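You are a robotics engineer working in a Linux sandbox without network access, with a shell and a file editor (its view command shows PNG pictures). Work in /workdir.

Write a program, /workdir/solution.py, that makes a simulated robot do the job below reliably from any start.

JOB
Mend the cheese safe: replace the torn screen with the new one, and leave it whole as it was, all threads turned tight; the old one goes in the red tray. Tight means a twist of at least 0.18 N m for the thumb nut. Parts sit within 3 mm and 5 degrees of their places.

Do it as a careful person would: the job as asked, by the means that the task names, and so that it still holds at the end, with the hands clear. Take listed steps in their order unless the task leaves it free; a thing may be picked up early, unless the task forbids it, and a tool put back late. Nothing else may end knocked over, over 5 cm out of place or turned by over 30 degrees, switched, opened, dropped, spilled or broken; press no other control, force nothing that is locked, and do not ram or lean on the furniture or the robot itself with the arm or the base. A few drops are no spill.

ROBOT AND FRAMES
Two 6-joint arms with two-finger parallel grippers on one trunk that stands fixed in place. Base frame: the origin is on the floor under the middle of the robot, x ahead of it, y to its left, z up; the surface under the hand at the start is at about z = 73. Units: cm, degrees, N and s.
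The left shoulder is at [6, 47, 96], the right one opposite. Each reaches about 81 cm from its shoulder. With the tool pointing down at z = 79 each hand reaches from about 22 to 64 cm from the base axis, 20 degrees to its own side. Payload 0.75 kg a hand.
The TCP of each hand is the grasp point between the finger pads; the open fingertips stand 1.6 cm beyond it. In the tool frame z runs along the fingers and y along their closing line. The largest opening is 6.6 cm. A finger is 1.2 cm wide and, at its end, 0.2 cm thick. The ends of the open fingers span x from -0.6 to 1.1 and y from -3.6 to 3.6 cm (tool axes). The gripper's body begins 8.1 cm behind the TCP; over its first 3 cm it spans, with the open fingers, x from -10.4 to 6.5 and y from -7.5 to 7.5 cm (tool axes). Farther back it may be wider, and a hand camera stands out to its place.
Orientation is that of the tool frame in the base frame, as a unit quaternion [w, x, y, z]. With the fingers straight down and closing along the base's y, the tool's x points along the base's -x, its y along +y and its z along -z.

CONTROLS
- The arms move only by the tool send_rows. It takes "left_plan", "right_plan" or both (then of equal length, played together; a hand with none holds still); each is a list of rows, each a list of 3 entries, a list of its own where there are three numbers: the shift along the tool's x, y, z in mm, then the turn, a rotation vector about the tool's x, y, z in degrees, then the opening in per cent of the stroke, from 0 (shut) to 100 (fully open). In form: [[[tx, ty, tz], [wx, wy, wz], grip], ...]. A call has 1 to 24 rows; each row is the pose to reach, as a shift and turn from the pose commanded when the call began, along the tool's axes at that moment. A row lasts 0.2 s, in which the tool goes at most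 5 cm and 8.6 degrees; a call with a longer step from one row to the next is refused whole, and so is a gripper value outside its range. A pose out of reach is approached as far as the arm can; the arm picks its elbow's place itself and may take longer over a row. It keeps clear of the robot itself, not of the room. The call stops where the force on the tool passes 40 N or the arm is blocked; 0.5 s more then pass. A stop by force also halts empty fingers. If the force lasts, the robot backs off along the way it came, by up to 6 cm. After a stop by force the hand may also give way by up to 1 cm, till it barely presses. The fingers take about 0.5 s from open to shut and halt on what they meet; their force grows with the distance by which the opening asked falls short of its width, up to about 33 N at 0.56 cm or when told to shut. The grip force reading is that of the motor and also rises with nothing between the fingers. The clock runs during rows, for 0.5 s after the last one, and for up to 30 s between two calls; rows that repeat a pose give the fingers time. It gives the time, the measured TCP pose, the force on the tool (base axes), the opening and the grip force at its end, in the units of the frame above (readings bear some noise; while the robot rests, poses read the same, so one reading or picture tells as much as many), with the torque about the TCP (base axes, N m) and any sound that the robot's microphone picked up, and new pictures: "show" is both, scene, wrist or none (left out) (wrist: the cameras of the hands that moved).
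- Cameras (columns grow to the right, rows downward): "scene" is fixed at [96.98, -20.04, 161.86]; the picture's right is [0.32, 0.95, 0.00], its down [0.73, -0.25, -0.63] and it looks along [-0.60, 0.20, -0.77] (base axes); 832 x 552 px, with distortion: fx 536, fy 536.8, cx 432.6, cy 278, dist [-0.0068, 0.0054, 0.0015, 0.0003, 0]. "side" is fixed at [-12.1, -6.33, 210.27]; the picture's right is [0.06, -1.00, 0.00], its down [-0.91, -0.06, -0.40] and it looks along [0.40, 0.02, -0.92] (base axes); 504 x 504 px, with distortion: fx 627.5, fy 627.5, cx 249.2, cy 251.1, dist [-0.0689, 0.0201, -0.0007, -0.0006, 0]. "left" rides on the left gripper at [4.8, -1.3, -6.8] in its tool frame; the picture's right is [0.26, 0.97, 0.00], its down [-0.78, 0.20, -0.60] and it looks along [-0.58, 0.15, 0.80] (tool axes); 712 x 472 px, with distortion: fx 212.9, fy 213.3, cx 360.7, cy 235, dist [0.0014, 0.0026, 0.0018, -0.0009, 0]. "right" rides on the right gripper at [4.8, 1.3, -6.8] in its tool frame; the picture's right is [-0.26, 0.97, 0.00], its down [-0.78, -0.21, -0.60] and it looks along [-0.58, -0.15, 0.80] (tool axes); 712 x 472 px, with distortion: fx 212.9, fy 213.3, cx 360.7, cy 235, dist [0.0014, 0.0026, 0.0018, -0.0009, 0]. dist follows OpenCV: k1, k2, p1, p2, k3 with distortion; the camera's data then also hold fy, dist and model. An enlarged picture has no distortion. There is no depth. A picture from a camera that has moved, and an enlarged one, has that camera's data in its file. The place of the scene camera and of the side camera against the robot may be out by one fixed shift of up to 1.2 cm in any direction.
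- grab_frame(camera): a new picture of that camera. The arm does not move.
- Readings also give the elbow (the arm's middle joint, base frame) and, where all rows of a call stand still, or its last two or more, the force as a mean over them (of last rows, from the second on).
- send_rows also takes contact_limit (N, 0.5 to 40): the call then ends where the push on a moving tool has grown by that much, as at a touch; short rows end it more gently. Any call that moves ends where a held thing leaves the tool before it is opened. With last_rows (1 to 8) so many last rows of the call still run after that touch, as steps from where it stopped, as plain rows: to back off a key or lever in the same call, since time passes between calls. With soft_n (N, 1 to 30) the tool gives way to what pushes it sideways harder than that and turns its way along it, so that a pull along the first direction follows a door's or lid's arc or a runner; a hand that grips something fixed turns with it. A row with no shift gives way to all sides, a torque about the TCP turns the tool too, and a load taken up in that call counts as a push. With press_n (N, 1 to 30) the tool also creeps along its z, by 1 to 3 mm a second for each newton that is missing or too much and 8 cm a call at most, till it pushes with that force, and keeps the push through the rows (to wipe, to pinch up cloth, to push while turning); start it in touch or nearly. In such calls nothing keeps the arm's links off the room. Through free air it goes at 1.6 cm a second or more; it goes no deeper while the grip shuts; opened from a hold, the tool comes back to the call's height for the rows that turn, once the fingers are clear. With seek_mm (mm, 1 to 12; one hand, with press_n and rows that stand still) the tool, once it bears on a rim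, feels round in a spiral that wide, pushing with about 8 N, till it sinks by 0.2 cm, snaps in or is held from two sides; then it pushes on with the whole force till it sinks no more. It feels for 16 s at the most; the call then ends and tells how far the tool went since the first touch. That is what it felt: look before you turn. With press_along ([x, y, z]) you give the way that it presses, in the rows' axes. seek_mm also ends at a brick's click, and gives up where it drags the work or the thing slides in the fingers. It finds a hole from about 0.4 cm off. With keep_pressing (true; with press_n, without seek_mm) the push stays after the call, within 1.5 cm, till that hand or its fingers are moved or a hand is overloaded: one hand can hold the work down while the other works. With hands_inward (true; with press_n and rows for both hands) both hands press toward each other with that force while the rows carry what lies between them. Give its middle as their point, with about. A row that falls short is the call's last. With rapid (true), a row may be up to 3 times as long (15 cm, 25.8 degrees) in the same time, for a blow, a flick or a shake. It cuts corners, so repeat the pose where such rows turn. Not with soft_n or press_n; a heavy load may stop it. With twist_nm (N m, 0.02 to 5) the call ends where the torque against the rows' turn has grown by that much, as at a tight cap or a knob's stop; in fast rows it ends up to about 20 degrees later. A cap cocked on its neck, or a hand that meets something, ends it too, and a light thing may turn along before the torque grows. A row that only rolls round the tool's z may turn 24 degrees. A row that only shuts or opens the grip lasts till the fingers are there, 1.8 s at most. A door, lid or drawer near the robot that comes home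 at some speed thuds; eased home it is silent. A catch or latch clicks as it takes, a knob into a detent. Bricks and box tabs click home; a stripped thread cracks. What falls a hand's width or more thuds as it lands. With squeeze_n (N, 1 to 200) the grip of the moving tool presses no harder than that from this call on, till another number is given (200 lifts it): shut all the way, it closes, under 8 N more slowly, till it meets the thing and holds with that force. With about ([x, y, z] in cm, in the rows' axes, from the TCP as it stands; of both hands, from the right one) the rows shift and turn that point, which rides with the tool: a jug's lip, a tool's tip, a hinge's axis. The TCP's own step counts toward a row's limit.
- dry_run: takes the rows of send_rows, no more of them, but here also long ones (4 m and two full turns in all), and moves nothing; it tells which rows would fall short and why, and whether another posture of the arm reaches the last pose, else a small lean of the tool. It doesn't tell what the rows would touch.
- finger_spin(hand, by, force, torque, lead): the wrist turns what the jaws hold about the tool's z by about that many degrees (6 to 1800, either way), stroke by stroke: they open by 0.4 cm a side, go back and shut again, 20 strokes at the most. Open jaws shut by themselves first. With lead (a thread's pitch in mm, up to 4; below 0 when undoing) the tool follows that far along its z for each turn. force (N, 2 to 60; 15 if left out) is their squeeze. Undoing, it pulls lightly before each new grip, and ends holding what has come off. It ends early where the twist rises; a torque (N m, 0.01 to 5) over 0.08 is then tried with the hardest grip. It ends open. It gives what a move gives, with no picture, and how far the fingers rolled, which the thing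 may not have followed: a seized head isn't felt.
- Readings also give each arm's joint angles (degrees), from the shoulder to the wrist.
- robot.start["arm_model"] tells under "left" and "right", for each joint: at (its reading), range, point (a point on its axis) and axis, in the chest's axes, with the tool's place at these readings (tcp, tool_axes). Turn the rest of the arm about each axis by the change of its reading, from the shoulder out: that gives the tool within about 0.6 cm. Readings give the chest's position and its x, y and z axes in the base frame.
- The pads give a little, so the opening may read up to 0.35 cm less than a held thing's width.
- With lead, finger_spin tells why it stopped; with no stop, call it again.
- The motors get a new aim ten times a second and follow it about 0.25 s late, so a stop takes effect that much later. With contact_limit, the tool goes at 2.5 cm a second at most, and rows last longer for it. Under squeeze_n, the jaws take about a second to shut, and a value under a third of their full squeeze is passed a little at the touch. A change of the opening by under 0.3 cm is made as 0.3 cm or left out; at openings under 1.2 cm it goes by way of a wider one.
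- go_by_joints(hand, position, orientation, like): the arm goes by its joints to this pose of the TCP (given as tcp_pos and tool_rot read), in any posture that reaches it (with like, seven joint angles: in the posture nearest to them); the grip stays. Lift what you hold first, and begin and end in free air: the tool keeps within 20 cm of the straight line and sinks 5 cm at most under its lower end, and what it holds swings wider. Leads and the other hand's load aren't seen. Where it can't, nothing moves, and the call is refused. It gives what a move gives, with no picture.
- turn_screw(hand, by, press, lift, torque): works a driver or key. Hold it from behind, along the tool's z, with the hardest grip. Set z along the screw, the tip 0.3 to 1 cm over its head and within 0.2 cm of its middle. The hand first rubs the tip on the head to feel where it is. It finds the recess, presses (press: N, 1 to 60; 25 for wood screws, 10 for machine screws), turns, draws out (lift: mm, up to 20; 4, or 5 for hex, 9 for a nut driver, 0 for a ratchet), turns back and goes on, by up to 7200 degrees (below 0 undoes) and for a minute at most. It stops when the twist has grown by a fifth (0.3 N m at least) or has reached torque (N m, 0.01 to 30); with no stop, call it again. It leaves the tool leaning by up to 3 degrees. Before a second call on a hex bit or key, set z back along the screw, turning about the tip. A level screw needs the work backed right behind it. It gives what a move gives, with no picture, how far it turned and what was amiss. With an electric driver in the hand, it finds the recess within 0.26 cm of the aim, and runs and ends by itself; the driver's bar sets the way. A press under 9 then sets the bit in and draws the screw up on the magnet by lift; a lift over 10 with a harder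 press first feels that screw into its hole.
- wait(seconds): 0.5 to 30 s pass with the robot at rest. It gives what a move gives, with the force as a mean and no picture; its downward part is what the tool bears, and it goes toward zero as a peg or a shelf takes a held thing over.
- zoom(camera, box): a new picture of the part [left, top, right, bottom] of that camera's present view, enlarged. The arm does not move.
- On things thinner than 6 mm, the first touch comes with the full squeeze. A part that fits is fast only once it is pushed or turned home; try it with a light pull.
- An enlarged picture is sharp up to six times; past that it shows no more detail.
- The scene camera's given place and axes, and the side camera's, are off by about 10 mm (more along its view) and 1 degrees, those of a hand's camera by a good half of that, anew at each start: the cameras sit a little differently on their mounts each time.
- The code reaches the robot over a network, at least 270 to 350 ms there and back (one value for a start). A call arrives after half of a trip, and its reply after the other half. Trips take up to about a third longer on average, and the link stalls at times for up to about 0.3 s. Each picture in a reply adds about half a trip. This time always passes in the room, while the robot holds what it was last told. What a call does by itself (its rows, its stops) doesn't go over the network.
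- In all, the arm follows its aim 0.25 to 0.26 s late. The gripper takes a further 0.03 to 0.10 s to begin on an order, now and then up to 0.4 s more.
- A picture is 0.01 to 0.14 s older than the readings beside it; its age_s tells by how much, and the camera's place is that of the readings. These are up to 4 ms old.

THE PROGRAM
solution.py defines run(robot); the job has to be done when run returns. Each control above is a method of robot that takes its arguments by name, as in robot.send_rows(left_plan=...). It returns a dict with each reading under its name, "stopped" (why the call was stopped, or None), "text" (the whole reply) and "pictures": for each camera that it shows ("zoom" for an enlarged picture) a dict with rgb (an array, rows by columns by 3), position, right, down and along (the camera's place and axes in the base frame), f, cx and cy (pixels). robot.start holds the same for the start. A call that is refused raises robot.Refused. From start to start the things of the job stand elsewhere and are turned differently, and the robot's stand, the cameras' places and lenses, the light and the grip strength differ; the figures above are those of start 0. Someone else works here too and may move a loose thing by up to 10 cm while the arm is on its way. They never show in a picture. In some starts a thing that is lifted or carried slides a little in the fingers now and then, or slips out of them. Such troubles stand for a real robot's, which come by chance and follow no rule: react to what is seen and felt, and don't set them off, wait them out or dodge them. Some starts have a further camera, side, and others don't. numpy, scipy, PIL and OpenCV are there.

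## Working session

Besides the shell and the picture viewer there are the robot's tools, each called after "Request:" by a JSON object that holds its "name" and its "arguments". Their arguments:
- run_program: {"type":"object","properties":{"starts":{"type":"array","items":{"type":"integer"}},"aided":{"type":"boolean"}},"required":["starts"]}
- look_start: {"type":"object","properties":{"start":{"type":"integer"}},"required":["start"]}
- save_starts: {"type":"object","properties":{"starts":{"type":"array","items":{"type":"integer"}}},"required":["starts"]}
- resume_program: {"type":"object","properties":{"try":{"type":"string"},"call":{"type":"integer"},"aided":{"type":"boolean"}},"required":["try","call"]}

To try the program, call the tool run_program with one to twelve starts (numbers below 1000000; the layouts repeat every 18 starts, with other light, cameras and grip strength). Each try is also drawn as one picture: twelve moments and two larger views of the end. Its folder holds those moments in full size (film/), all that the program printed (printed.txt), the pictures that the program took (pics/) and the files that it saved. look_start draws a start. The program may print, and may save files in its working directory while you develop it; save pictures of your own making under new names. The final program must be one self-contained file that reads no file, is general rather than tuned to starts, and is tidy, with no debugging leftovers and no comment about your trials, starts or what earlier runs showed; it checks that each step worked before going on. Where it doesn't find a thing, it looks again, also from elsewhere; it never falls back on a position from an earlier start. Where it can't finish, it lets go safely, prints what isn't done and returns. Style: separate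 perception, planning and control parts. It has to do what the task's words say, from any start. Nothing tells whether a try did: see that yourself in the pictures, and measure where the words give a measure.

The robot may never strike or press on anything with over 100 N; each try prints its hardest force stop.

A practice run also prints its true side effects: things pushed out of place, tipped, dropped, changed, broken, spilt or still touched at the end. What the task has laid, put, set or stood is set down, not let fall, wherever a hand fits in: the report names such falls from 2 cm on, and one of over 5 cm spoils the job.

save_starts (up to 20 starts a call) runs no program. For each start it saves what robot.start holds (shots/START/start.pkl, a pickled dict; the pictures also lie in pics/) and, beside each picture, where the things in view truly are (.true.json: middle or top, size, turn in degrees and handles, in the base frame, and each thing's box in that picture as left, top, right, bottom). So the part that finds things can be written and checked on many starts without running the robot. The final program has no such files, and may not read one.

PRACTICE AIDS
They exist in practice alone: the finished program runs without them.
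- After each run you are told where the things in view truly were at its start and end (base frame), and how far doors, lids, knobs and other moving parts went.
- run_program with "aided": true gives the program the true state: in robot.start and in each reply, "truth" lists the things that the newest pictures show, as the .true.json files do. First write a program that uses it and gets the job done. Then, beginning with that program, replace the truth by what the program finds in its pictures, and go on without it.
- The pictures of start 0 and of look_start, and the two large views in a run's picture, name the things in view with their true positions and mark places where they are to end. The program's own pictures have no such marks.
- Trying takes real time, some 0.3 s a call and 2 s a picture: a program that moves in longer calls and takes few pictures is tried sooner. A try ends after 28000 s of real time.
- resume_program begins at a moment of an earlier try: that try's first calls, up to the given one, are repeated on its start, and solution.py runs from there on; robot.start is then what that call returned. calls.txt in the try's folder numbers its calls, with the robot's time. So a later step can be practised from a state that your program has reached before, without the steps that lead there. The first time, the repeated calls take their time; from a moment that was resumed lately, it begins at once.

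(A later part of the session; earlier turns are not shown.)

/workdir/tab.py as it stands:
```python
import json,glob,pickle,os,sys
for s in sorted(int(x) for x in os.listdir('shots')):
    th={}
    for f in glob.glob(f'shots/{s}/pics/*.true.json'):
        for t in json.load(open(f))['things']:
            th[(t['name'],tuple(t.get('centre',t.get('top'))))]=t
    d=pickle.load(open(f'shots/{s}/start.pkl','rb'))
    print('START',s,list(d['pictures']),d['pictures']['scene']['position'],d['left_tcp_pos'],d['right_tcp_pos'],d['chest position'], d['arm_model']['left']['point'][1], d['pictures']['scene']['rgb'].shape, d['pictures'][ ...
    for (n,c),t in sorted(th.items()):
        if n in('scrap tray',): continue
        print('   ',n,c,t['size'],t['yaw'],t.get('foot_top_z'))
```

View /tmp/m0.png

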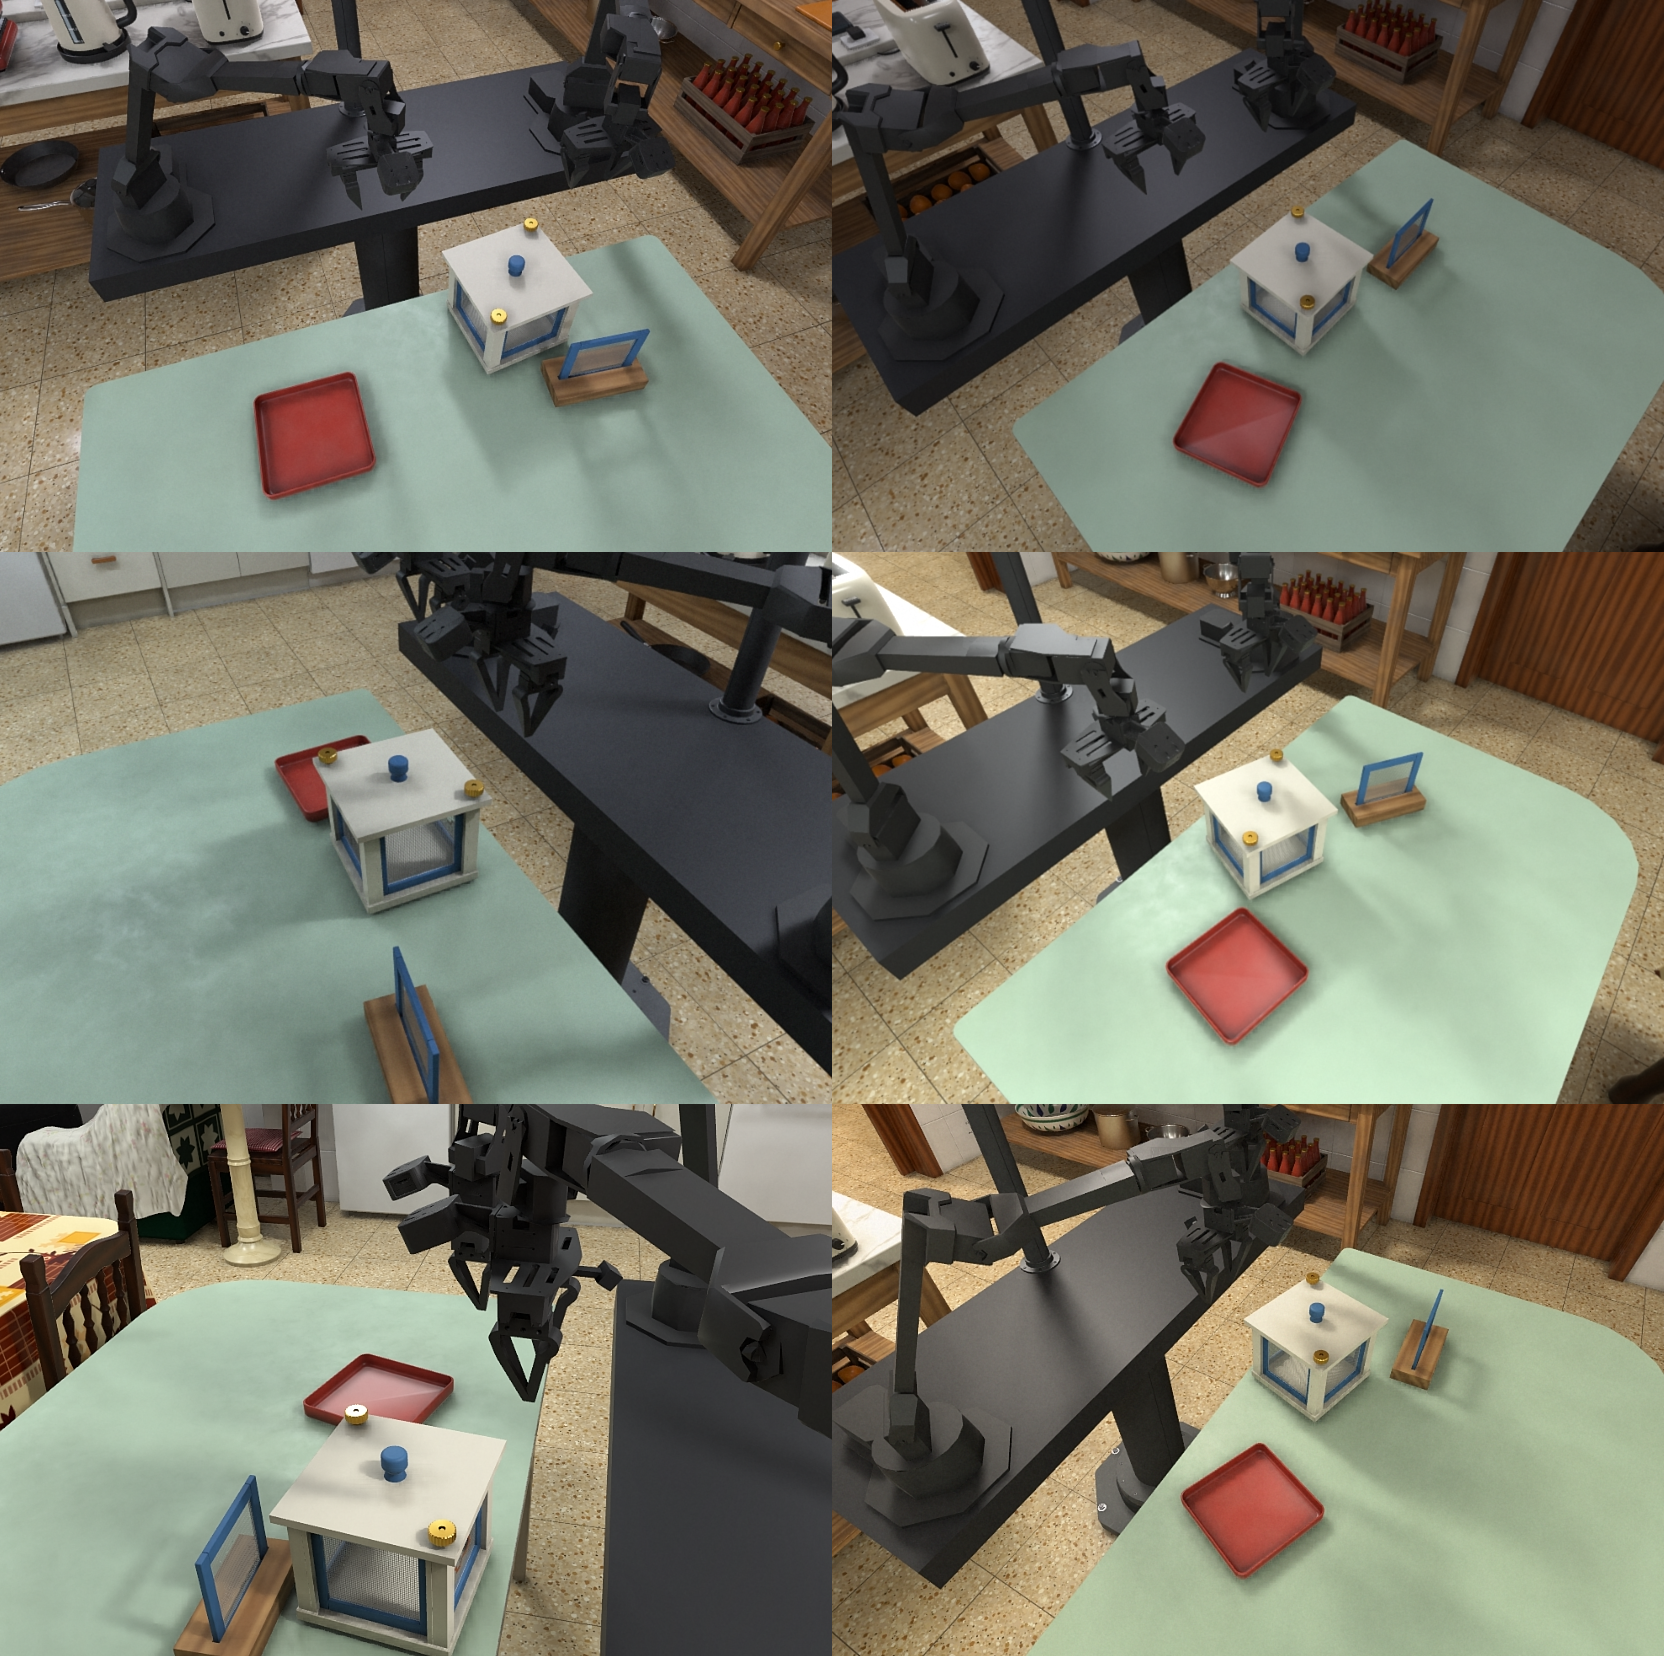

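View /tmp/m1.png

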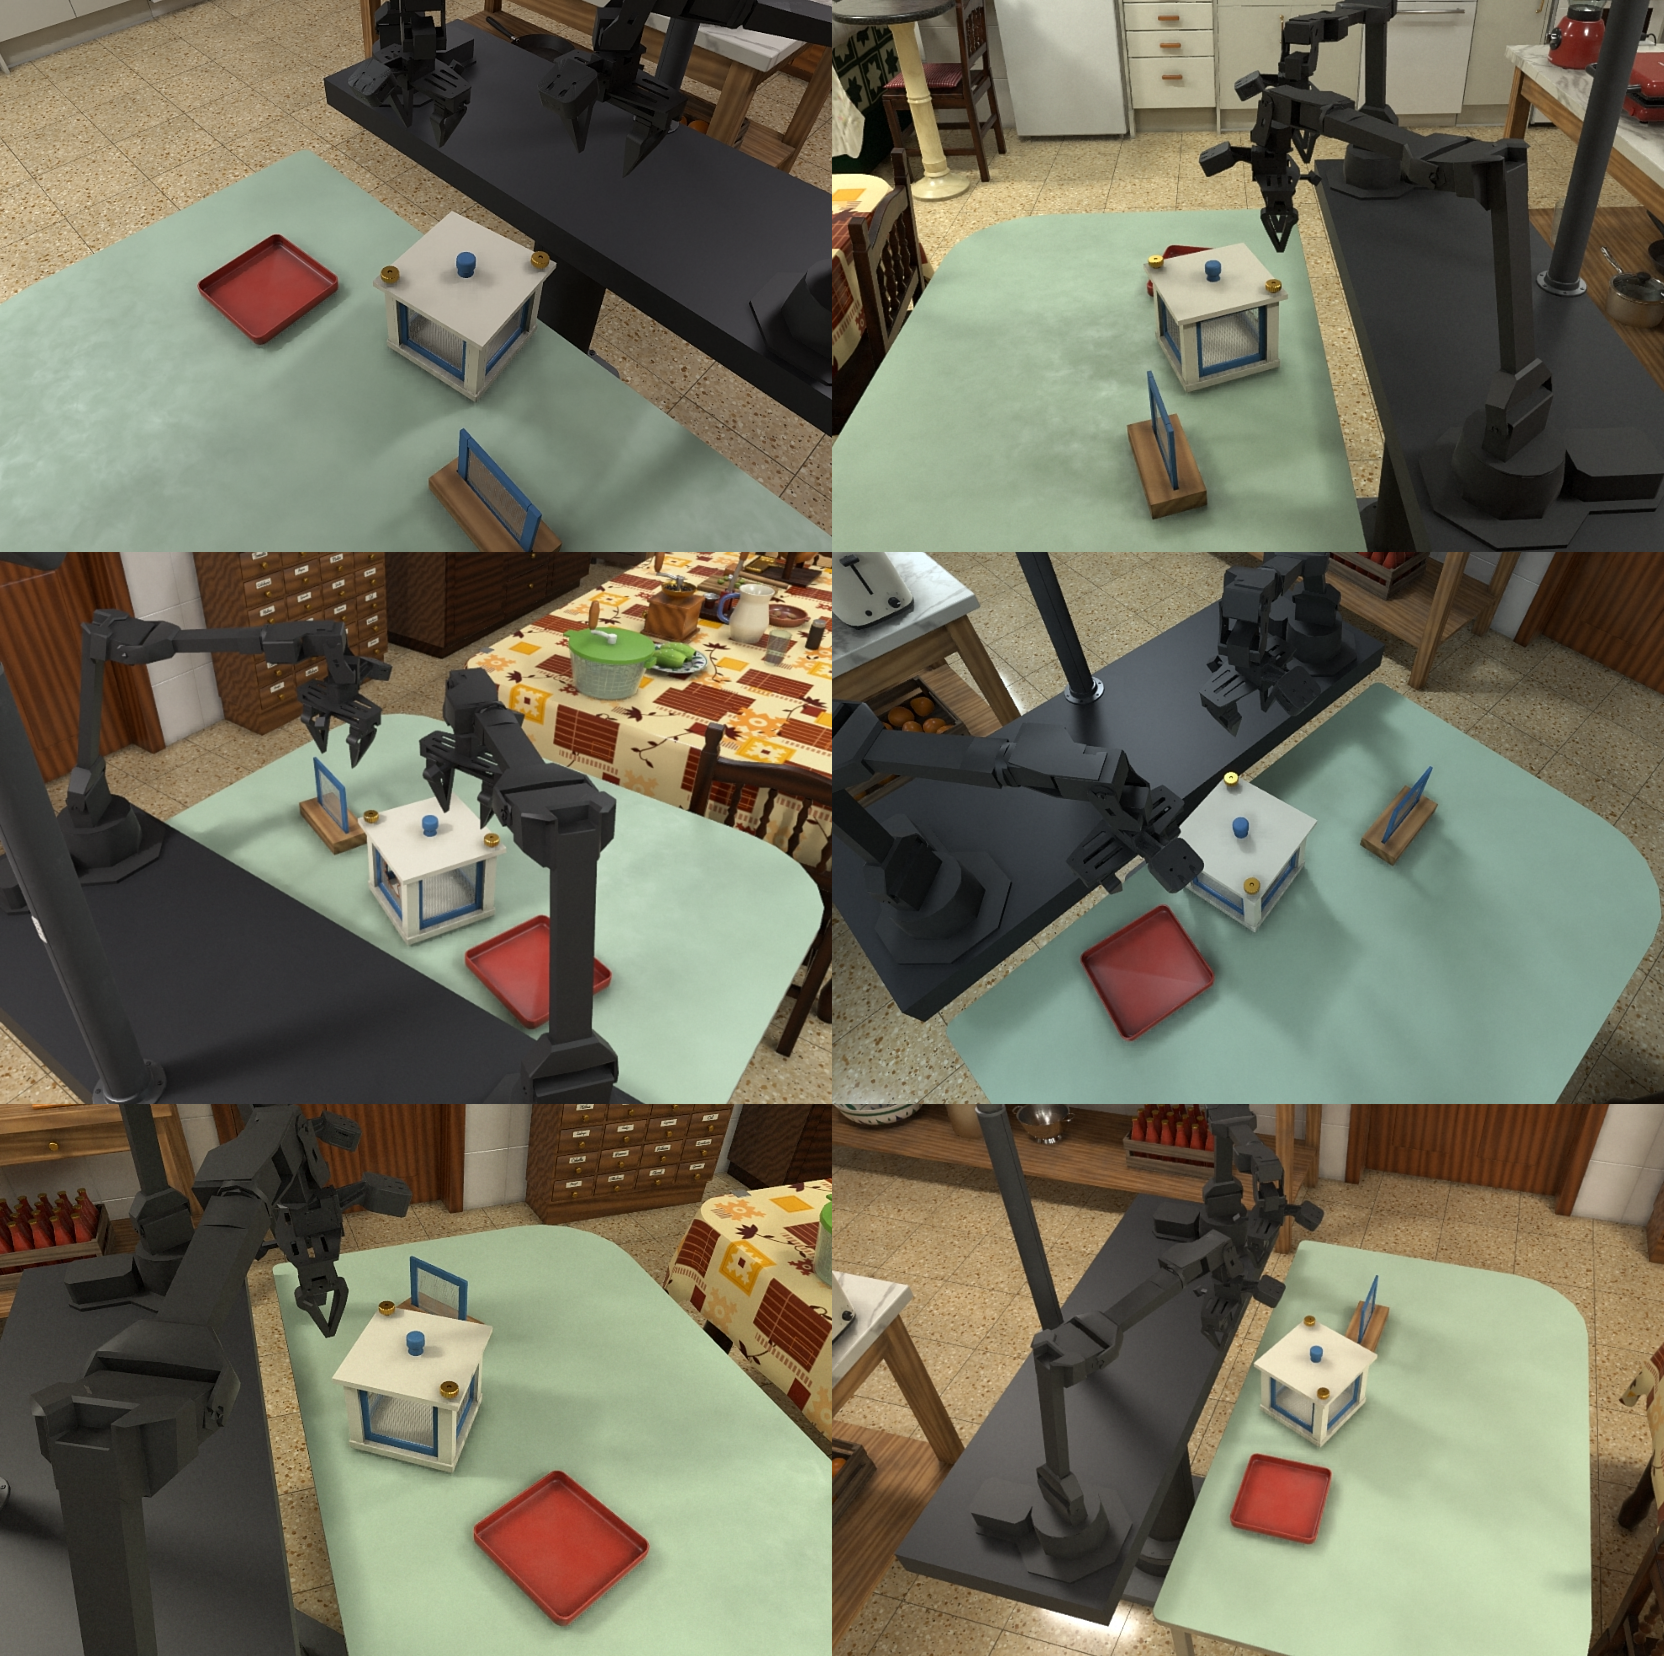

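View /tmp/m2.png

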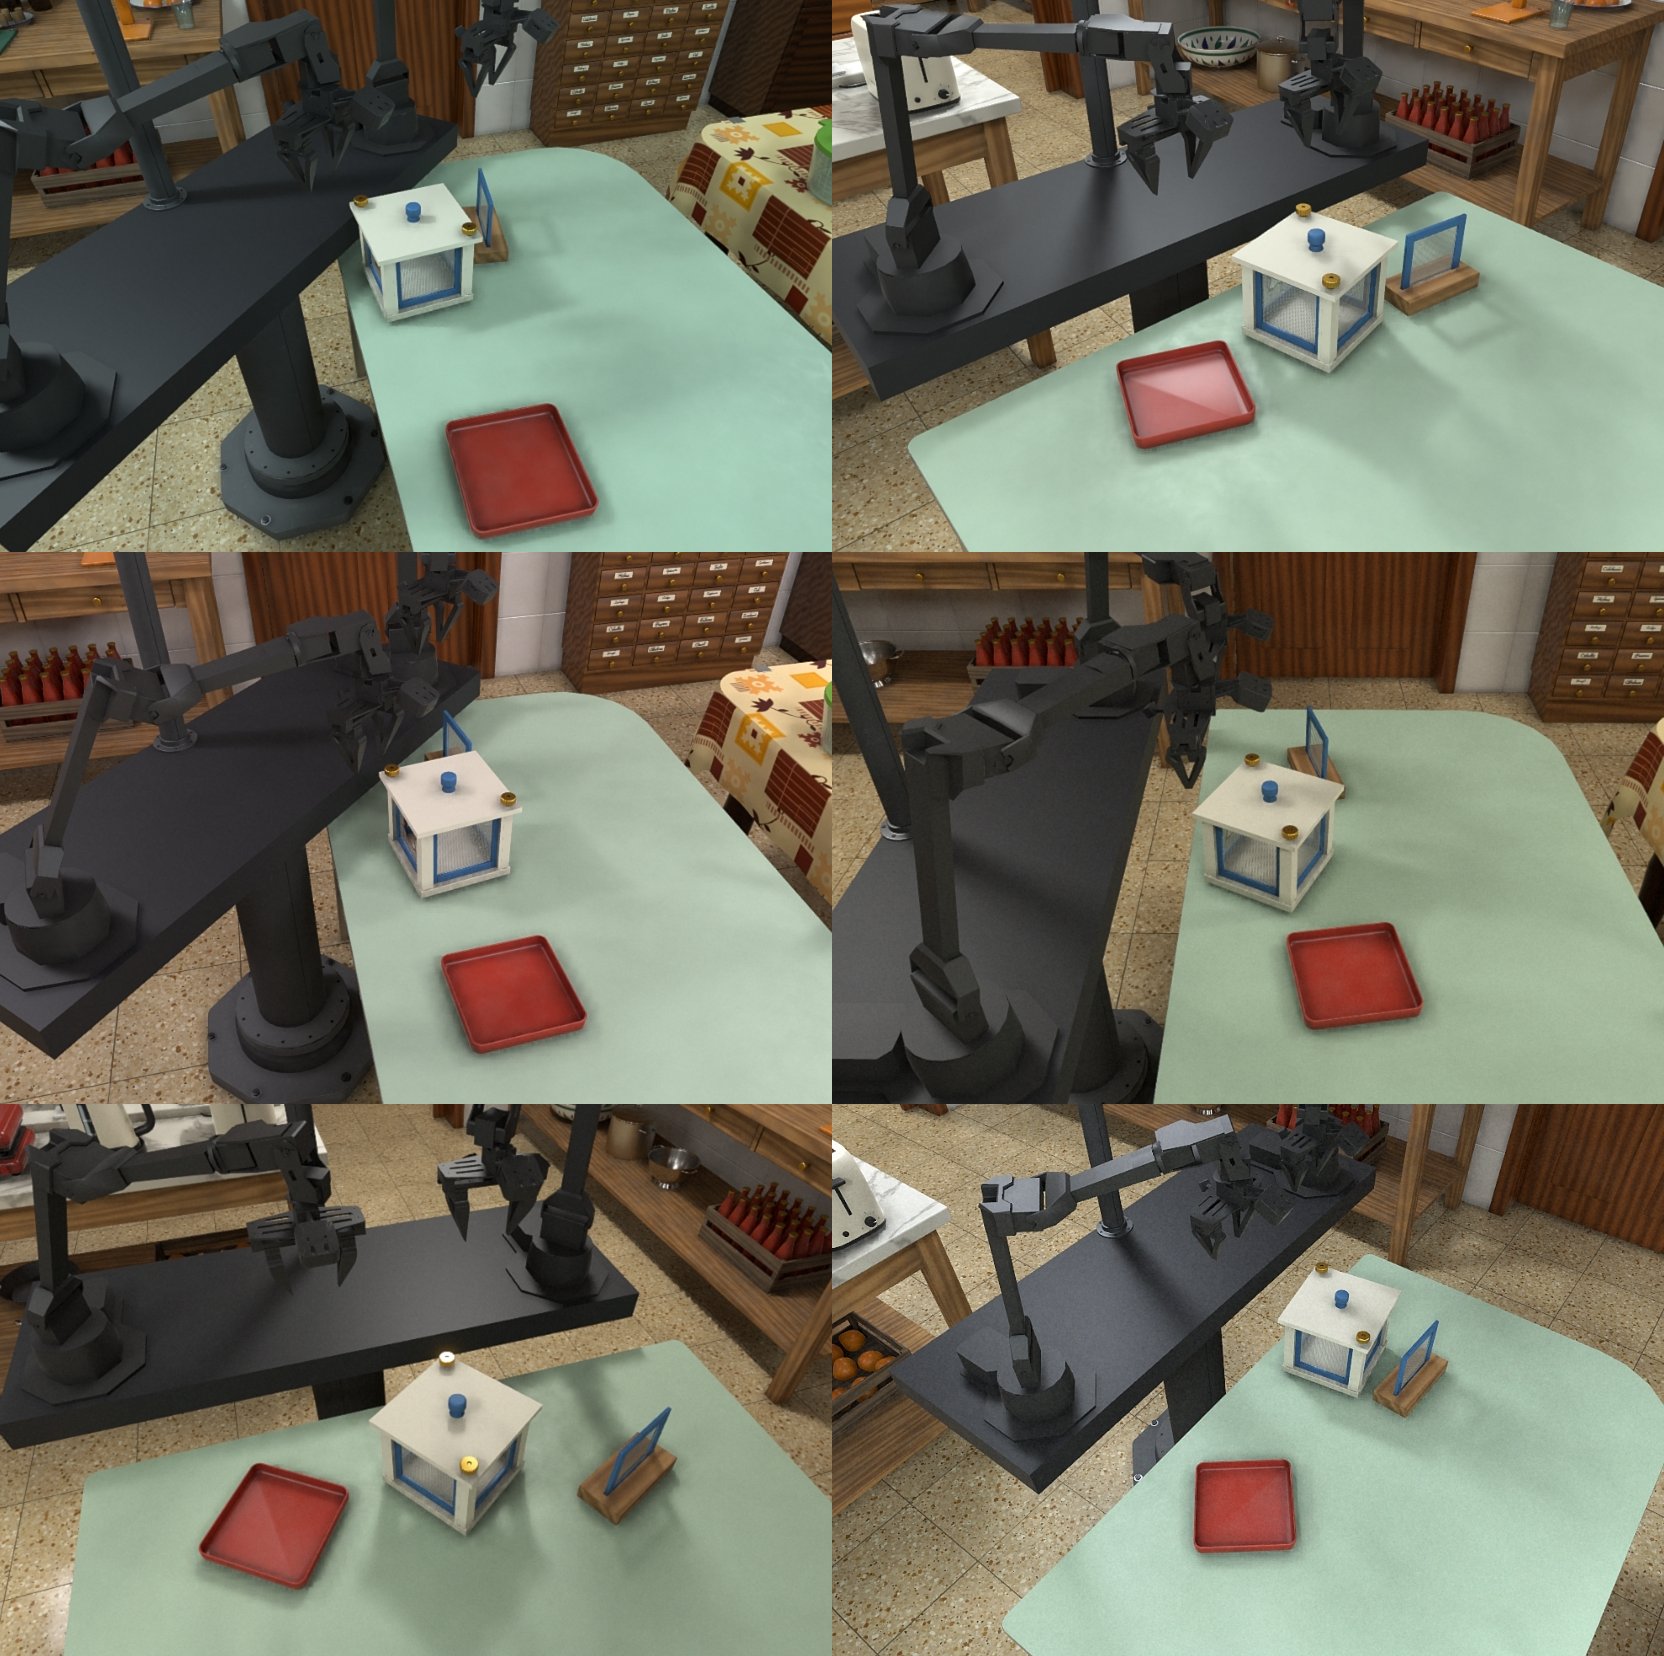

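```bash
cd /workdir; cat > solution.py <<'E'
import numpy as np, pickle, os, time
from scipy.spatial.transform import Rotation as Ro
def pose(r,h):
    q=r[h+'_tool_rot']; return np.array(r[h+'_tcp_pos']), Ro.from_quat([q[1],q[2],q[3],q[0]]).as_matrix()
def run(robot):
    print(os.getcwd(), os.listdir('.'), os.path.exists('/workdir/tab.py'))
    print([a for a in dir(robot) if not a.startswith('_')])
    print(robot.start['truth'])
    r=robot.zoom(camera='side',box=[110,160,230,300]); print(r['text']); print({k:v for k,v in r['pictures']['zoom'].items() if k!='rgb'}, r['pictures']['zoom']['rgb'].shape)
    r=robot.zoom(camera='left',box=[250,20,370,120]); print(r['text']); print({k:v for k,v in r['pictures']['zoom'].items() if k!='rgb'}, r['pictures']['zoom']['rgb'].shape)
    r=robot.zoom(camera='left',box=[0,0,712,472]); print({k:v for k,v in r['pictures']['zoom'].items() if k!='rgb'}, r['pictures']['zoom']['rgb'].shape)
    r=robot.grab_frame(camera='left'); print(r.keys()); print(r['text'])
    # move left above the nut
    p,R=pose(robot.start,'left')
    d=R.T@(np.array([36.4,19.7,95])-p)*10
    n=6
    r=robot.send_rows(left_plan=[[list(d*(i+1)/n),[0,0,0],100] for i in range(n)],show='wrist'); print(r['text'])
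    r=robot.wait(seconds=1); print(r['text'])
    r=robot.send_rows(left_plan=[[[0,0,0],[0,0,0],50]],show='wrist'); print(r['text'])
    r=robot.send_rows(left_plan=[[[0,0,0],[0,0,0],0]],show='wrist'); print(r['text'])
    r=robot.zoom(camera='left',box=[280,140,440,260])
    r=robot.zoom(camera='scene',box=[480,150,600,270])
    r=robot.dry_run(left_plan=[[[0,0,-100],[0,0,170],100],[[0,0,-300],[0,0,0],100]]); print(r)
E
```

```text
(no output)
```

Request:
{"name": "run_program", "arguments": {"starts": [0], "aided": true}}

```text
start 0: the program ran to its end; ended at 11 s after 11 calls; force stops 0; side effects: none; picture: runs/002_start0/film.png
truly, at the start (base frame, cm): cheese safe middle [45.0, 12.9, 81.8], turned -84.0 degrees; new screen middle [61.1, 23.0, 80.4], turned -96.0 degrees; fly screen middle [45.7, 5.5, 81.6], turned 6.0 degrees; fly screen middle [52.3, 13.6, 81.6], turned -84.0 degrees; fly screen middle [44.2, 20.2, 81.6], turned 6.0 degrees; safe roof middle [45.0, 12.9, 90.2], turned -84.0 degrees; thumb nut middle [36.4, 19.7, 90.0], turned -84.0 degrees; thumb nut middle [53.5, 6.0, 90.0], turned -84.0 degrees; torn screen middle [37.6, 12.1, 81.6], turned -84.0 degrees; scrap tray top [55.4, -27.1, 73.4], turned 88.0 degrees; screen holder middle [61.1, 23.0, 74.5], turned -96.0 degrees; red tray middle [55.4, -27.1, 74.2], turned 88.0 degrees
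truly, at the end (base frame, cm): cheese safe middle [45.0, 12.9, 81.8], turned -84.0 degrees; new screen middle [61.1, 23.0, 80.4], turned -96.0 degrees; fly screen middle [45.7, 5.5, 81.6], turned 6.0 degrees; fly screen middle [52.3, 13.6, 81.6], turned -84.0 degrees; fly screen middle [44.2, 20.2, 81.6], turned 6.0 degrees; safe roof middle [45.0, 12.9, 90.2], turned -84.0 degrees; thumb nut middle [36.4, 19.7, 90.0], turned -84.0 degrees; thumb nut middle [53.5, 6.0, 90.0], turned -84.0 degrees; torn screen middle [37.6, 12.1, 81.6], turned -84.0 degrees; scrap tray top [55.4, -27.1, 73.4], turned 88.0 degrees; screen holder middle [61.1, 23.0, 74.5], turned -96.0 degrees; red tray middle [55.4, -27.1, 74.2], turned 88.0 degrees
w: [15.29, 38.7, 123.89]
right_tcp_pos: [34.43, -7.28, 103.29]
right_tool_rot: [-0.007, -0.004, 1.0, -0.009]
right_force: [1.9, 2.5, 1.7]
right_mean force: [2.18, 2.74, 1.63]
right_wrist_torque: [-0.02, 0.07, 0.02]
right_opening: 6.61
right_grip_force: 0.1
right_joint angles: [54.4, 28.5, 0.0, 54.3, 0.0, 98.5, 53.9]
right_elbow: [17.38, -31.1, 119.5]
left joints allow a turn about the tool's z of: [210.0, -130.0]
chest position: [-0.0, -0.01, 96.0]
chest axes: [[1.0, 0.0, 0.0], [0.0, 1.0, 0.0], [0.0, 0.0, 1.0]]
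{'stopped': None, 'text': 'left hand would fall short: row 2 (row 2: joint 5 at its end (1 is at the shoulder); short by 6.5 cm and 54.0 degrees; no clear posture reaches the last pose from here)', 'left hand would fall short': 'row 2 (row 2: joint 5 at its end (1 is at the shoulder); short by 6.5 cm and 54.0 degrees; no clear posture reaches the last pose from here)', 'truth': [{'name': 'cheese safe', 'centre': [45.0, 12.9, 81.8], 'size': [17.6, 17.6, 17.6], 'yaw': -84.0, 'tilt': 0, 'foot_top_z': [73.0, 90.6]}, {'name': 'new screen', 'centre': [61.1, 23.0, 80.4], 'size': [13.7, 0.7, 12.9], 'yaw': -96.0, 'tilt': 0, 'foot_top_z': [74.0, 86.9]}, {'name': 'fly screen', 'centre': [45.7, 5.5, 81.6], 'size': [13.7, 0.7, 12.9], 'yaw': 6.0, 'tilt': 0, 'foot_top_z': [75.2, 88.1]}, {'name': 'fly screen', 'centre': [52.3, 13.6, 81.6], 'size': [13.7, 0.7, 12.9], 'yaw': -84.0, 'tilt': 0, 'foot_top_z': [75.2, 88.1]}, {'name': 'fly screen', 'centre': [44.2, 20.2, 81.6], 'size': [13.7, 0.7, 12.9], 'yaw': 6.0, 'tilt': 0, 'foot_top_z': [75.2, 88.1]}, {'name': 'safe roof', 'centre': [45.0, 12.9, 90.2], 'size': [19.2, 19.2, 4.0], 'yaw': -84.0, 'tilt': 0, 'foot_top_z': [88.2, 92.2], 'handles': [[45.0, 12.9, 91.4]]}, {'name': 'thumb nut', 'centre': [36.4, 19.7, 90.0], 'size': [2.6, 2.6, 1.6], 'yaw': -84.0, 'tilt': 0, 'foot_top_z': [89.2, 90.8]}, {'name': 'thumb nut', 'centre': [53.5, 6.0, 90.0], 'size': [2.6, 2.6, 1.6], 'yaw': -84.0, 'tilt': 0, 'foot_top_z': [89.2, 90.8]}, {'name': 'torn screen', 'centre': [37.6, 12.1, 81.6], 'size': [13.7, 0.7, 12.9], 'yaw': -84.0, 'tilt': 0, 'foot_top_z': [75.2, 88.1]}, {'name': 'scrap tray', 'top': [55.4, -27.1, 73.4], 'size': [17.4, 17.4], 'yaw': 88.0}, {'name': 'screen holder', 'centre': [61.1, 23.0, 74.5], 'size': [17.0, 8.0, 3.0], 'yaw': -96.0, 'tilt':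 0, 'foot_top_z': [73.0, 76.0]}, {'name': 'red tray', 'centre': [55.4, -27.1, 74.2], 'size': [18.0, 18.0, 2.5], 'yaw': 88.0, 'tilt': 0, 'foot_top_z': [73.0, 75.5]}], 'pictures': {}}
```

```bash
cd /workdir/runs/002_start0; ls . pics film; cat calls.txt; grep -v "^{'stopped\|^\[{" printed.txt | grep -v "^right_\|^chest" | cut -c1-400 | head -120
```

```text
.:
calls.txt
film
film.png
pics
printed.txt
solution.py

film:
00_0s.png
01_0s.png
02_0s.png
03_6s.png
04_6s.png
05_6s.png
06_6s.png
07_6s.png
08_6s.png
09_11s.png
10_11s.png
11_11s.png

pics:
000_left.json
000_left.png
000_right.json
000_right.png
000_scene.json
000_scene.png
000_side.json
000_side.png
001_zoom.json
001_zoom.png
002_zoom.json
002_zoom.png
003_zoom.json
003_zoom.png
004_left.json
004_left.png
005_left.json
005_left.png
008_left.json
008_left.png
009_left.json
009_left.png
010_zoom.json
010_zoom.png
011_zoom.json
011_zoom.png
1 0.2 s zoom
2 0.8 s zoom
3 1.3 s zoom
4 1.9 s grab_frame
5 4.1 s send_rows
6 6.2 s wait
7 7.4 s send_rows
8 8.9 s send_rows
9 9.4 s zoom
10 10.0 s zoom
11 10.6 s dry_run
/workdir/runs/002_start0 ['.link', 'solution.py', 'printed.txt', 'pics'] True
['Refused', 'start']
3.59 times; it has an f, cx and cy of its own
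{'position': array([-12.1 ,  -6.33, 210.27]), 'right': array([ 0.0609, -0.9981,  0.    ]), 'down': array([-0.9139, -0.0558, -0.4022]), 'along': array([ 0.4014,  0.0245, -0.9156]), 'f': 2250.1, 'cx': 537.0, 'cy': 327.7, 'age_s': 0.023} (504, 504, 3)
4.75 times; it has an f, cx and cy of its own
{'position': array([ 37.01,  24.74, 110.32]), 'right': array([-0.2517,  0.9677,  0.0108]), 'down': array([0.785 , 0.1977, 0.5871]), 'along': array([ 0.5661,  0.1562, -0.8095]), 'f': 1011.3, 'cx': 595.9, 'cy': 1020.6, 'age_s': 0.046} (475, 712, 3)
{'position': array([ 37.  ,  24.74, 110.32]), 'right': array([-0.2517,  0.9677,  0.0109]), 'down': array([0.785 , 0.1977, 0.587 ]), 'along': array([ 0.566 ,  0.1563, -0.8095]), 'f': 215.7, 'cx': 357.5, 'cy': 237.6, 'age_s': 0.031} (475, 712, 3)
dict_keys(['stopped', 'text', 'taken', 'truth', 'pictures'])
taken
time_s: 4.1
left_tcp_pos: [36.68, 19.71, 95.58]
left_tool_rot: [-0.002, 0.004, 1.0, 0.001]
left_force: [1.6, -1.0, 3.7]
left_wrist_torque: [0.12, 0.01, -0.17]
left_opening: 6.61
left_grip_force: 0.2
left_joint angles: [41.6, 12.6, 0.0, 93.6, 0.1, 74.0, 41.1]
left_elbow: [15.2, 38.81, 124.0]
left joints allow a turn about the tool's z of: [210.0, -130.0]
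time_s: 6.2
left_tcp_pos: [36.65, 19.72, 95.5]
left_tool_rot: [-0.003, 0.003, 1.0, 0.002]
left_force: [1.2, 0.1, 3.0]
left_mean force: [1.48, -0.52, 3.63]
left_wrist_torque: [0.09, 0.08, -0.13]
left_opening: 6.61
left_grip_force: 0.0
left_joint angles: [41.6, 12.7, 0.0, 93.8, 0.1, 73.9, 41.2]
left_elbow: [15.31, 38.81, 124.01]
time_s: 7.4
left_tcp_pos: [36.63, 19.77, 95.39]
left_tool_rot: [-0.003, 0.004, 1.0, 0.004]
left_force: [-2.2, 2.5, 0.8]
left_mean force: [-1.5, 2.27, 1.69]
left_wrist_torque: [-0.1, -0.03, -0.08]
left_opening: 3.29
left_grip_force: 0.0
left_joint angles: [41.6, 12.8, 0.0, 93.8, -0.1, 74.1, 41.2]
left_elbow: [15.29, 38.7, 123.89]
left joints allow a turn about the tool's z of: [210.0, -130.0]
time_s: 8.9
left_tcp_pos: [36.58, 19.77, 95.38]
left_tool_rot: [-0.005, 0.003, 1.0, 0.004]
left_force: [-3.9, 3.4, 1.0]
left_mean force: [-2.55, 3.2, 0.91]
left_wrist_torque: [-0.01, -0.17, -0.07]
left_opening: 0.0
left_grip_force: 25.9
left_joint angles: [41.7, 12.9, 0.0, 93.8, 0.1, 74.2, 41.2]
left_elbow: [15.29, 38.7, 123.89]
left joints allow a turn about the tool's z of: [210.0, -130.0]
```

```bash
cd /workdir; cat > mont.py <<'E'
import sys
from PIL import Image, ImageDraw
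def mont(files,out,cols=2,w=712):
    ims=[Image.open(f).convert('RGB') for f in files]
    ims=[im.resize((w,int(im.height*w/im.width))) if im.width>w else im for im in ims]
    h=max(i.height for i in ims)
    W=Image.new('RGB',(w*cols,h*((len(ims)+cols-1)//cols)))
    for i,im in enumerate(ims):
        ImageDraw.Draw(im).text((3,3),files[i].split('/')[-1],fill=(255,255,0))
        W.paste(im,((i%cols)*w,(i//cols)*h))
    W.save(out)
if __name__=='__main__':
    mont(sys.argv[3:],'/tmp/m.png',int(sys.argv[1]),int(sys.argv[2]))
E
cd runs/002_start0/pics; python3 /workdir/mont.py 2 712 001_zoom.png 002_zoom.png 005_left.png 009_left.png 010_zoom.png 011_zoom.png
```

```text
(no output)
```

View /tmp/m.png

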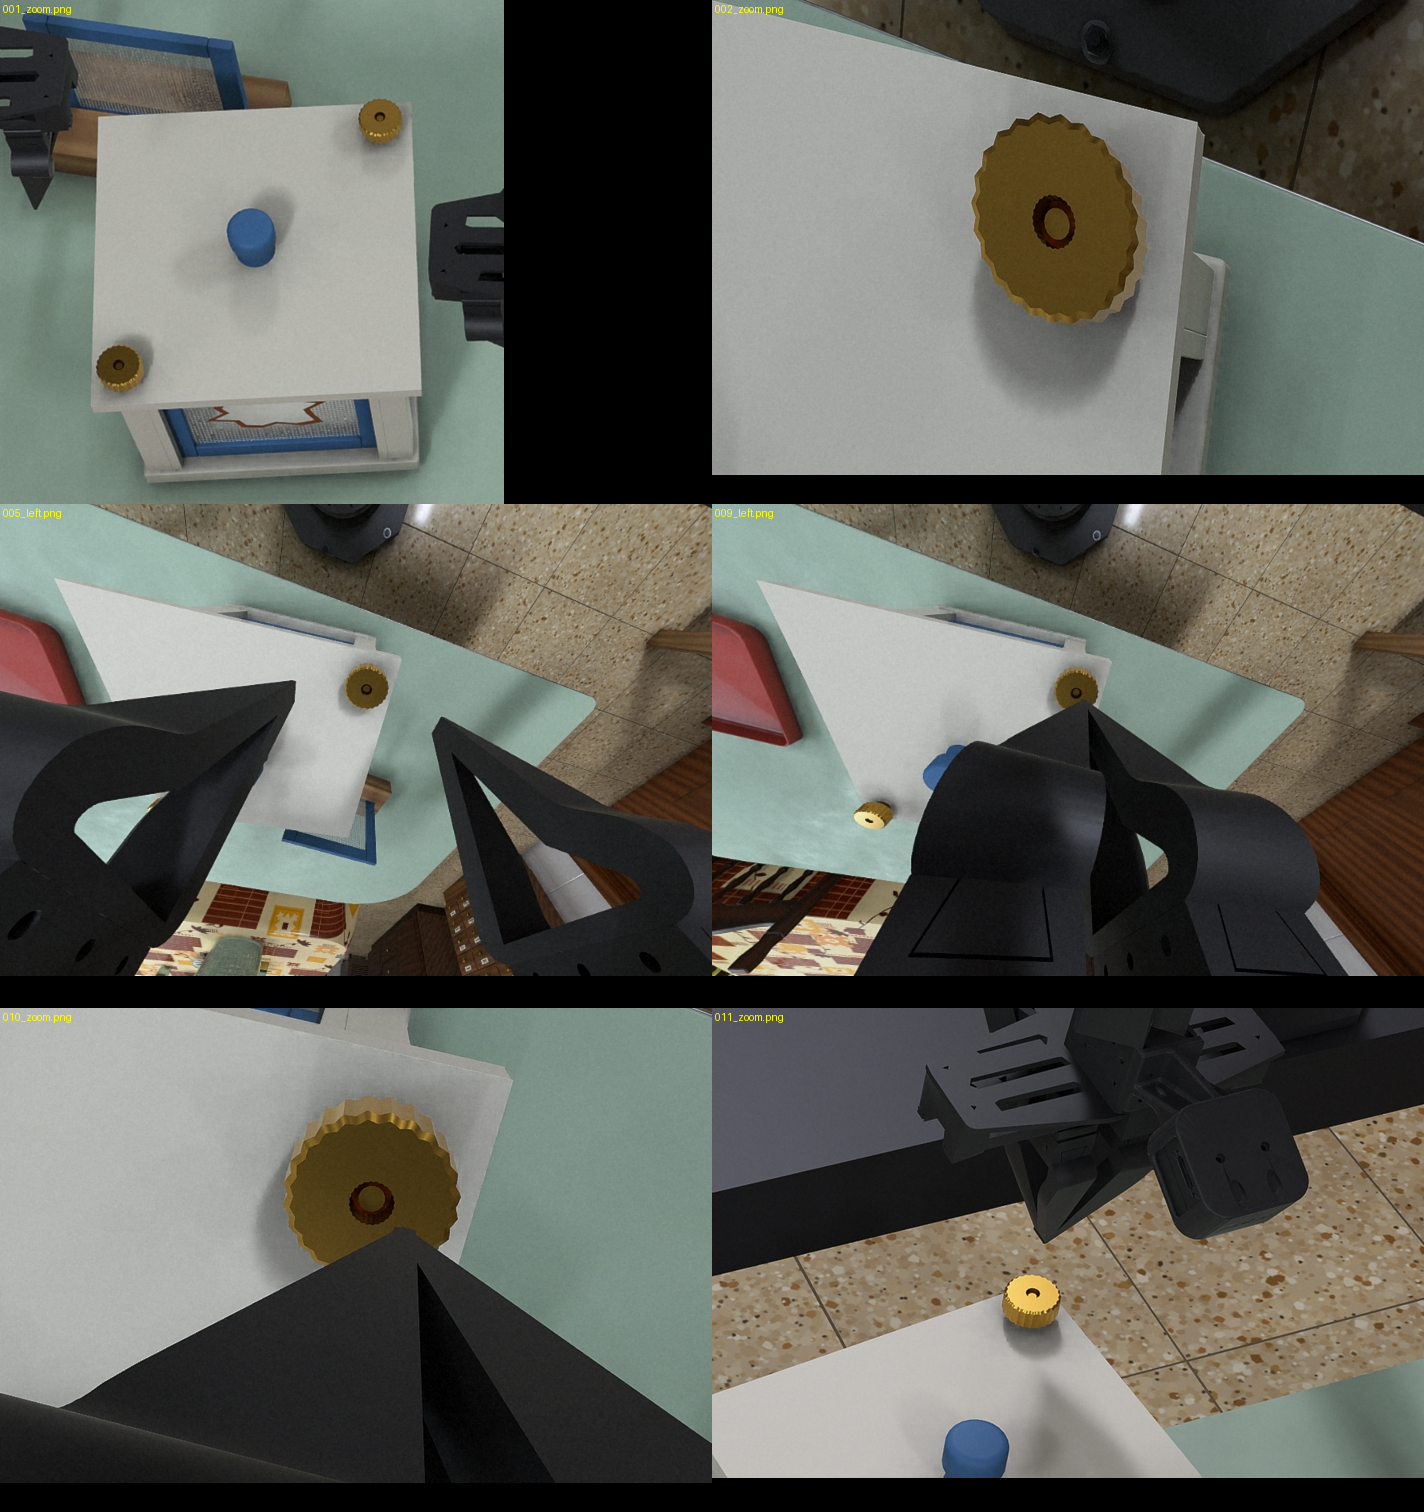

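```bash
mkdir -p /workdir/dev; cd /workdir/dev; cat > lib0.py <<'E'
import numpy as np, pickle, json, glob
from scipy.spatial.transform import Rotation as Ro
def T_(R=None,p=None):
    T=np.eye(4)
    if R is not None: T[:3,:3]=R
    if p is not None: T[:3,3]=p
    return T
def rv(v): return Ro.from_rotvec(np.radians(v)).as_matrix()
def lg(R): return np.degrees(Ro.from_matrix(R[:3,:3]).as_rotvec())
def rz(a): return rv([0,0,a])
inv=np.linalg.inv
def pose(r,h):
    q=r[h+'_tool_rot']; return T_(Ro.from_quat([q[1],q[2],q[3],q[0]]).as_matrix(),r[h+'_tcp_pos'])
def campose(p):
    R=np.array([p['right'],p['down'],p['along']]).T
    u,s,v=np.linalg.svd(R); return T_(u@v,p['position'])
def down(yaw=0,tilt=0):
    "yaw: heading the camera looks toward; tilt: fingers lean toward that heading"
    return rz(yaw)@rv([0,180-tilt,0])
def truth(s):
    th={}
    for f in glob.glob(f'/workdir/shots/{s}/pics/*.true.json'):
        for t in json.load(open(f))['things']:
            th[(t['name'],tuple(t.get('centre',t.get('top'))))]=t
    return list(th.values())
def get(th,n): return [t for t in th if t['name']==n]
class H:
    def __init__(s,robot,h):
        s.robot=robot; s.h=h; s.r=robot.start; s.C=pose(s.r,h); s.g=100
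    @property
    def M(s): return pose(s.r,s.h)
    def path(s,Ts,grip=None,**kw):
        if grip is not None: s.g=grip
        for i in range(0,len(Ts),24):
            ch=Ts[i:i+24]; rows=[]
            for T in ch:
                D=inv(s.C)@T; rows.append([[float(x) for x in D[:3,3]*10],[float(x) for x in lg(D)],s.g])
            s.r=s.robot.send_rows(**{s.h+'_plan':rows},**kw)
            s.C=ch[-1].copy()
            if s.r['stopped']:
                print('STOP',s.r['stopped']); s.C=s.M; break
        return s.r
    def go(s,T,step=2.0,ang=7,hold=0,**kw):
        D=lg(T[:3,:3]@s.C[:3,:3].T); d=T[:3,3]-s.C[:3,3]
        n=max(1,int(np.ceil(max(np.linalg.norm(d)/step,np.linalg.norm(D)/ang))))
        Ts=[T_(rv(D*(i+1)/n)@s.C[:3,:3],s.C[:3,3]+d*(i+1)/n) for i in range(n)]+[T]*hold
        return s.path(Ts,**kw)
    def grip(s,g,**kw): return s.path([s.C],grip=g,**kw)
    def rep(s,tag=''):
        r=s.r;h=s.h;M=s.M
        print(tag,'t',r['time_s'],'M',M[:3,3],'M-C',np.round(M[:3,3]-s.C[:3,3],2),np.round(lg(M[:3,:3]@s.C[:3,:3].T),1),'F',r[h+'_force'],'Tq',r[h+'_wrist_torque'],'o',r[h+'_opening'],r[h+'_grip_force'],'q',r[h+'_joint angles'],{k:v for k,v in r.items() if not k.startswith(('left','right','chest')) and k not in('text','truth','pictures','time_s','arm_model') and v})
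E
python3 -c "
from lib0 import *
for s in range(18):
    th=truth(s); o=f'{s:2d} '
    for n in ['thumb nut','safe roof','torn screen','new screen','scrap tray']:
        for t in sorted(get(th,n),key=lambda t:t.get('centre',[0])[0]):
            c=np.array(t.get('centre',t.get('top')))
            o+=f' | {n[:5]} L{np.hypot(c[0]-6,c[1]-47):3.0f} R{np.hypot(c[0]-6,c[1]+47):3.0f}'
    print(o)
"
cd ..; cat > solution.py <<'E'
import sys; sys.path.insert(0,'/workdir/dev')
from lib0 import *
def run(robot):
    L=H(robot,'left'); L.rep()
    th=robot.start['truth']
    nut=np.array(sorted(t['centre'] for t in get(th,'thumb nut'))[0])
    L.go(T_(down(0),nut+[0,0,6]),grip=70); L.rep('above')
    L.go(T_(down(0),nut+[0,0,1.0]),step=1,show='both'); L.rep('at')
    robot.zoom(camera='scene',box=[480,170,600,270])
    L.grip(0,squeeze_n=15,show='wrist'); L.rep('shut')
    robot.zoom(camera='scene',box=[480,170,600,270])
    for i in range(6):
        L.r=r=robot.finger_spin(hand='left',by=-360,lead=-1.5); L.rep('spin')
        r=robot.zoom(camera='scene',box=[480,170,600,270])
        print([(t['name'],t['centre'],t['yaw'],t['tilt']) for t in r['truth'] if t['name'] in('thumb nut','cheese safe')])
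E
```

```text
 0  | thumb L 41 R 73 | thumb L 63 R 71 | safe  L 52 R 71 | torn  L 47 R 67 | new s L 60 R 89 | scrap L 89 R 53
 1  | thumb L 46 R 70 | thumb L 68 R 68 | safe  L 57 R 68 | torn  L 52 R 63 | new s L 50 R 94 | scrap L 84 R 58
 2  | thumb L 50 R 62 | thumb L 72 R 59 | safe  L 61 R 59 | torn  L 57 R 55 | new s L 53 R 93 | scrap L 82 R 45
 3  | thumb L 51 R 66 | thumb L 72 R 57 | safe  L 61 R 61 | torn  L 55 R 59 | new s L 55 R 90 | scrap L 88 R 57
 4  | thumb L 41 R 69 | thumb L 63 R 62 | safe  L 52 R 65 | torn  L 47 R 62 | new s L 60 R 80 | scrap L 89 R 51
 5  | thumb L 46 R 72 | thumb L 67 R 63 | safe  L 56 R 67 | torn  L 50 R 64 | new s L 63 R 91 | scrap L 85 R 49
 6  | thumb L 42 R 65 | thumb L 64 R 64 | safe  L 53 R 64 | new s L 55 R 93 | scrap L 88 R 56
 7  | thumb L 47 R 61 | thumb L 67 R 66 | safe  L 57 R 63 | torn  L 55 R 57 | new s L 47 R 91 | scrap L 81 R 47
 8  | thumb L 48 R 64 | thumb L 69 R 52 | safe  L 59 R 57 | torn  L 53 R 56 | new s L 44 R 86 | scrap L 79 R 37
 9  | thumb L 48 R 53 | thumb L 68 R 52 | safe  L 58 R 52 | new s L 48 R 85 | scrap L 82 R 35
10  | thumb L 45 R 73 | thumb L 64 R 57 | safe  L 54 R 64 | torn  L 47 R 65 | new s L 49 R 91 | scrap L 85 R 54
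11  | thumb L 45 R 68 | thumb L 66 R 56 | safe  L 56 R 61 | torn  L 49 R 60 | new s L 45 R 89 | scrap L 78 R 42
12  | thumb L 40 R 60 | thumb L 51 R 71 | safe  L 44 R 65 | torn  L 47 R 58 | new s L 36 R 85 | scrap L 88 R 68
13  | thumb L 47 R 62 | thumb L 68 R 63 | safe  L 57 R 61 | torn  L 54 R 56 | new s L 46 R 84 | scrap L 79 R 43
14  | thumb L 46 R 58 | thumb L 58 R 72 | safe  L 51 R 65 | torn  L 53 R 57 | new s L 28 R 81 | scrap L 85 R 67
15  | thumb L 49 R 67 | thumb L 70 R 55 | safe  L 59 R 61 | torn  L 53 R 60 | new s L 49 R 90 | scrap L 88 R 55
16  | thumb L 42 R 65 | thumb L 61 R 73 | safe  L 51 R 69 | torn  L 50 R 62 | new s L 47 R 98 | scrap L 76 R 47
17  | thumb L 46 R 62 | thumb L 67 R 62 | safe  L 57 R 61 | torn  L 53 R 56 | new s L 67 R 74 | scrap L 96 R 43
```

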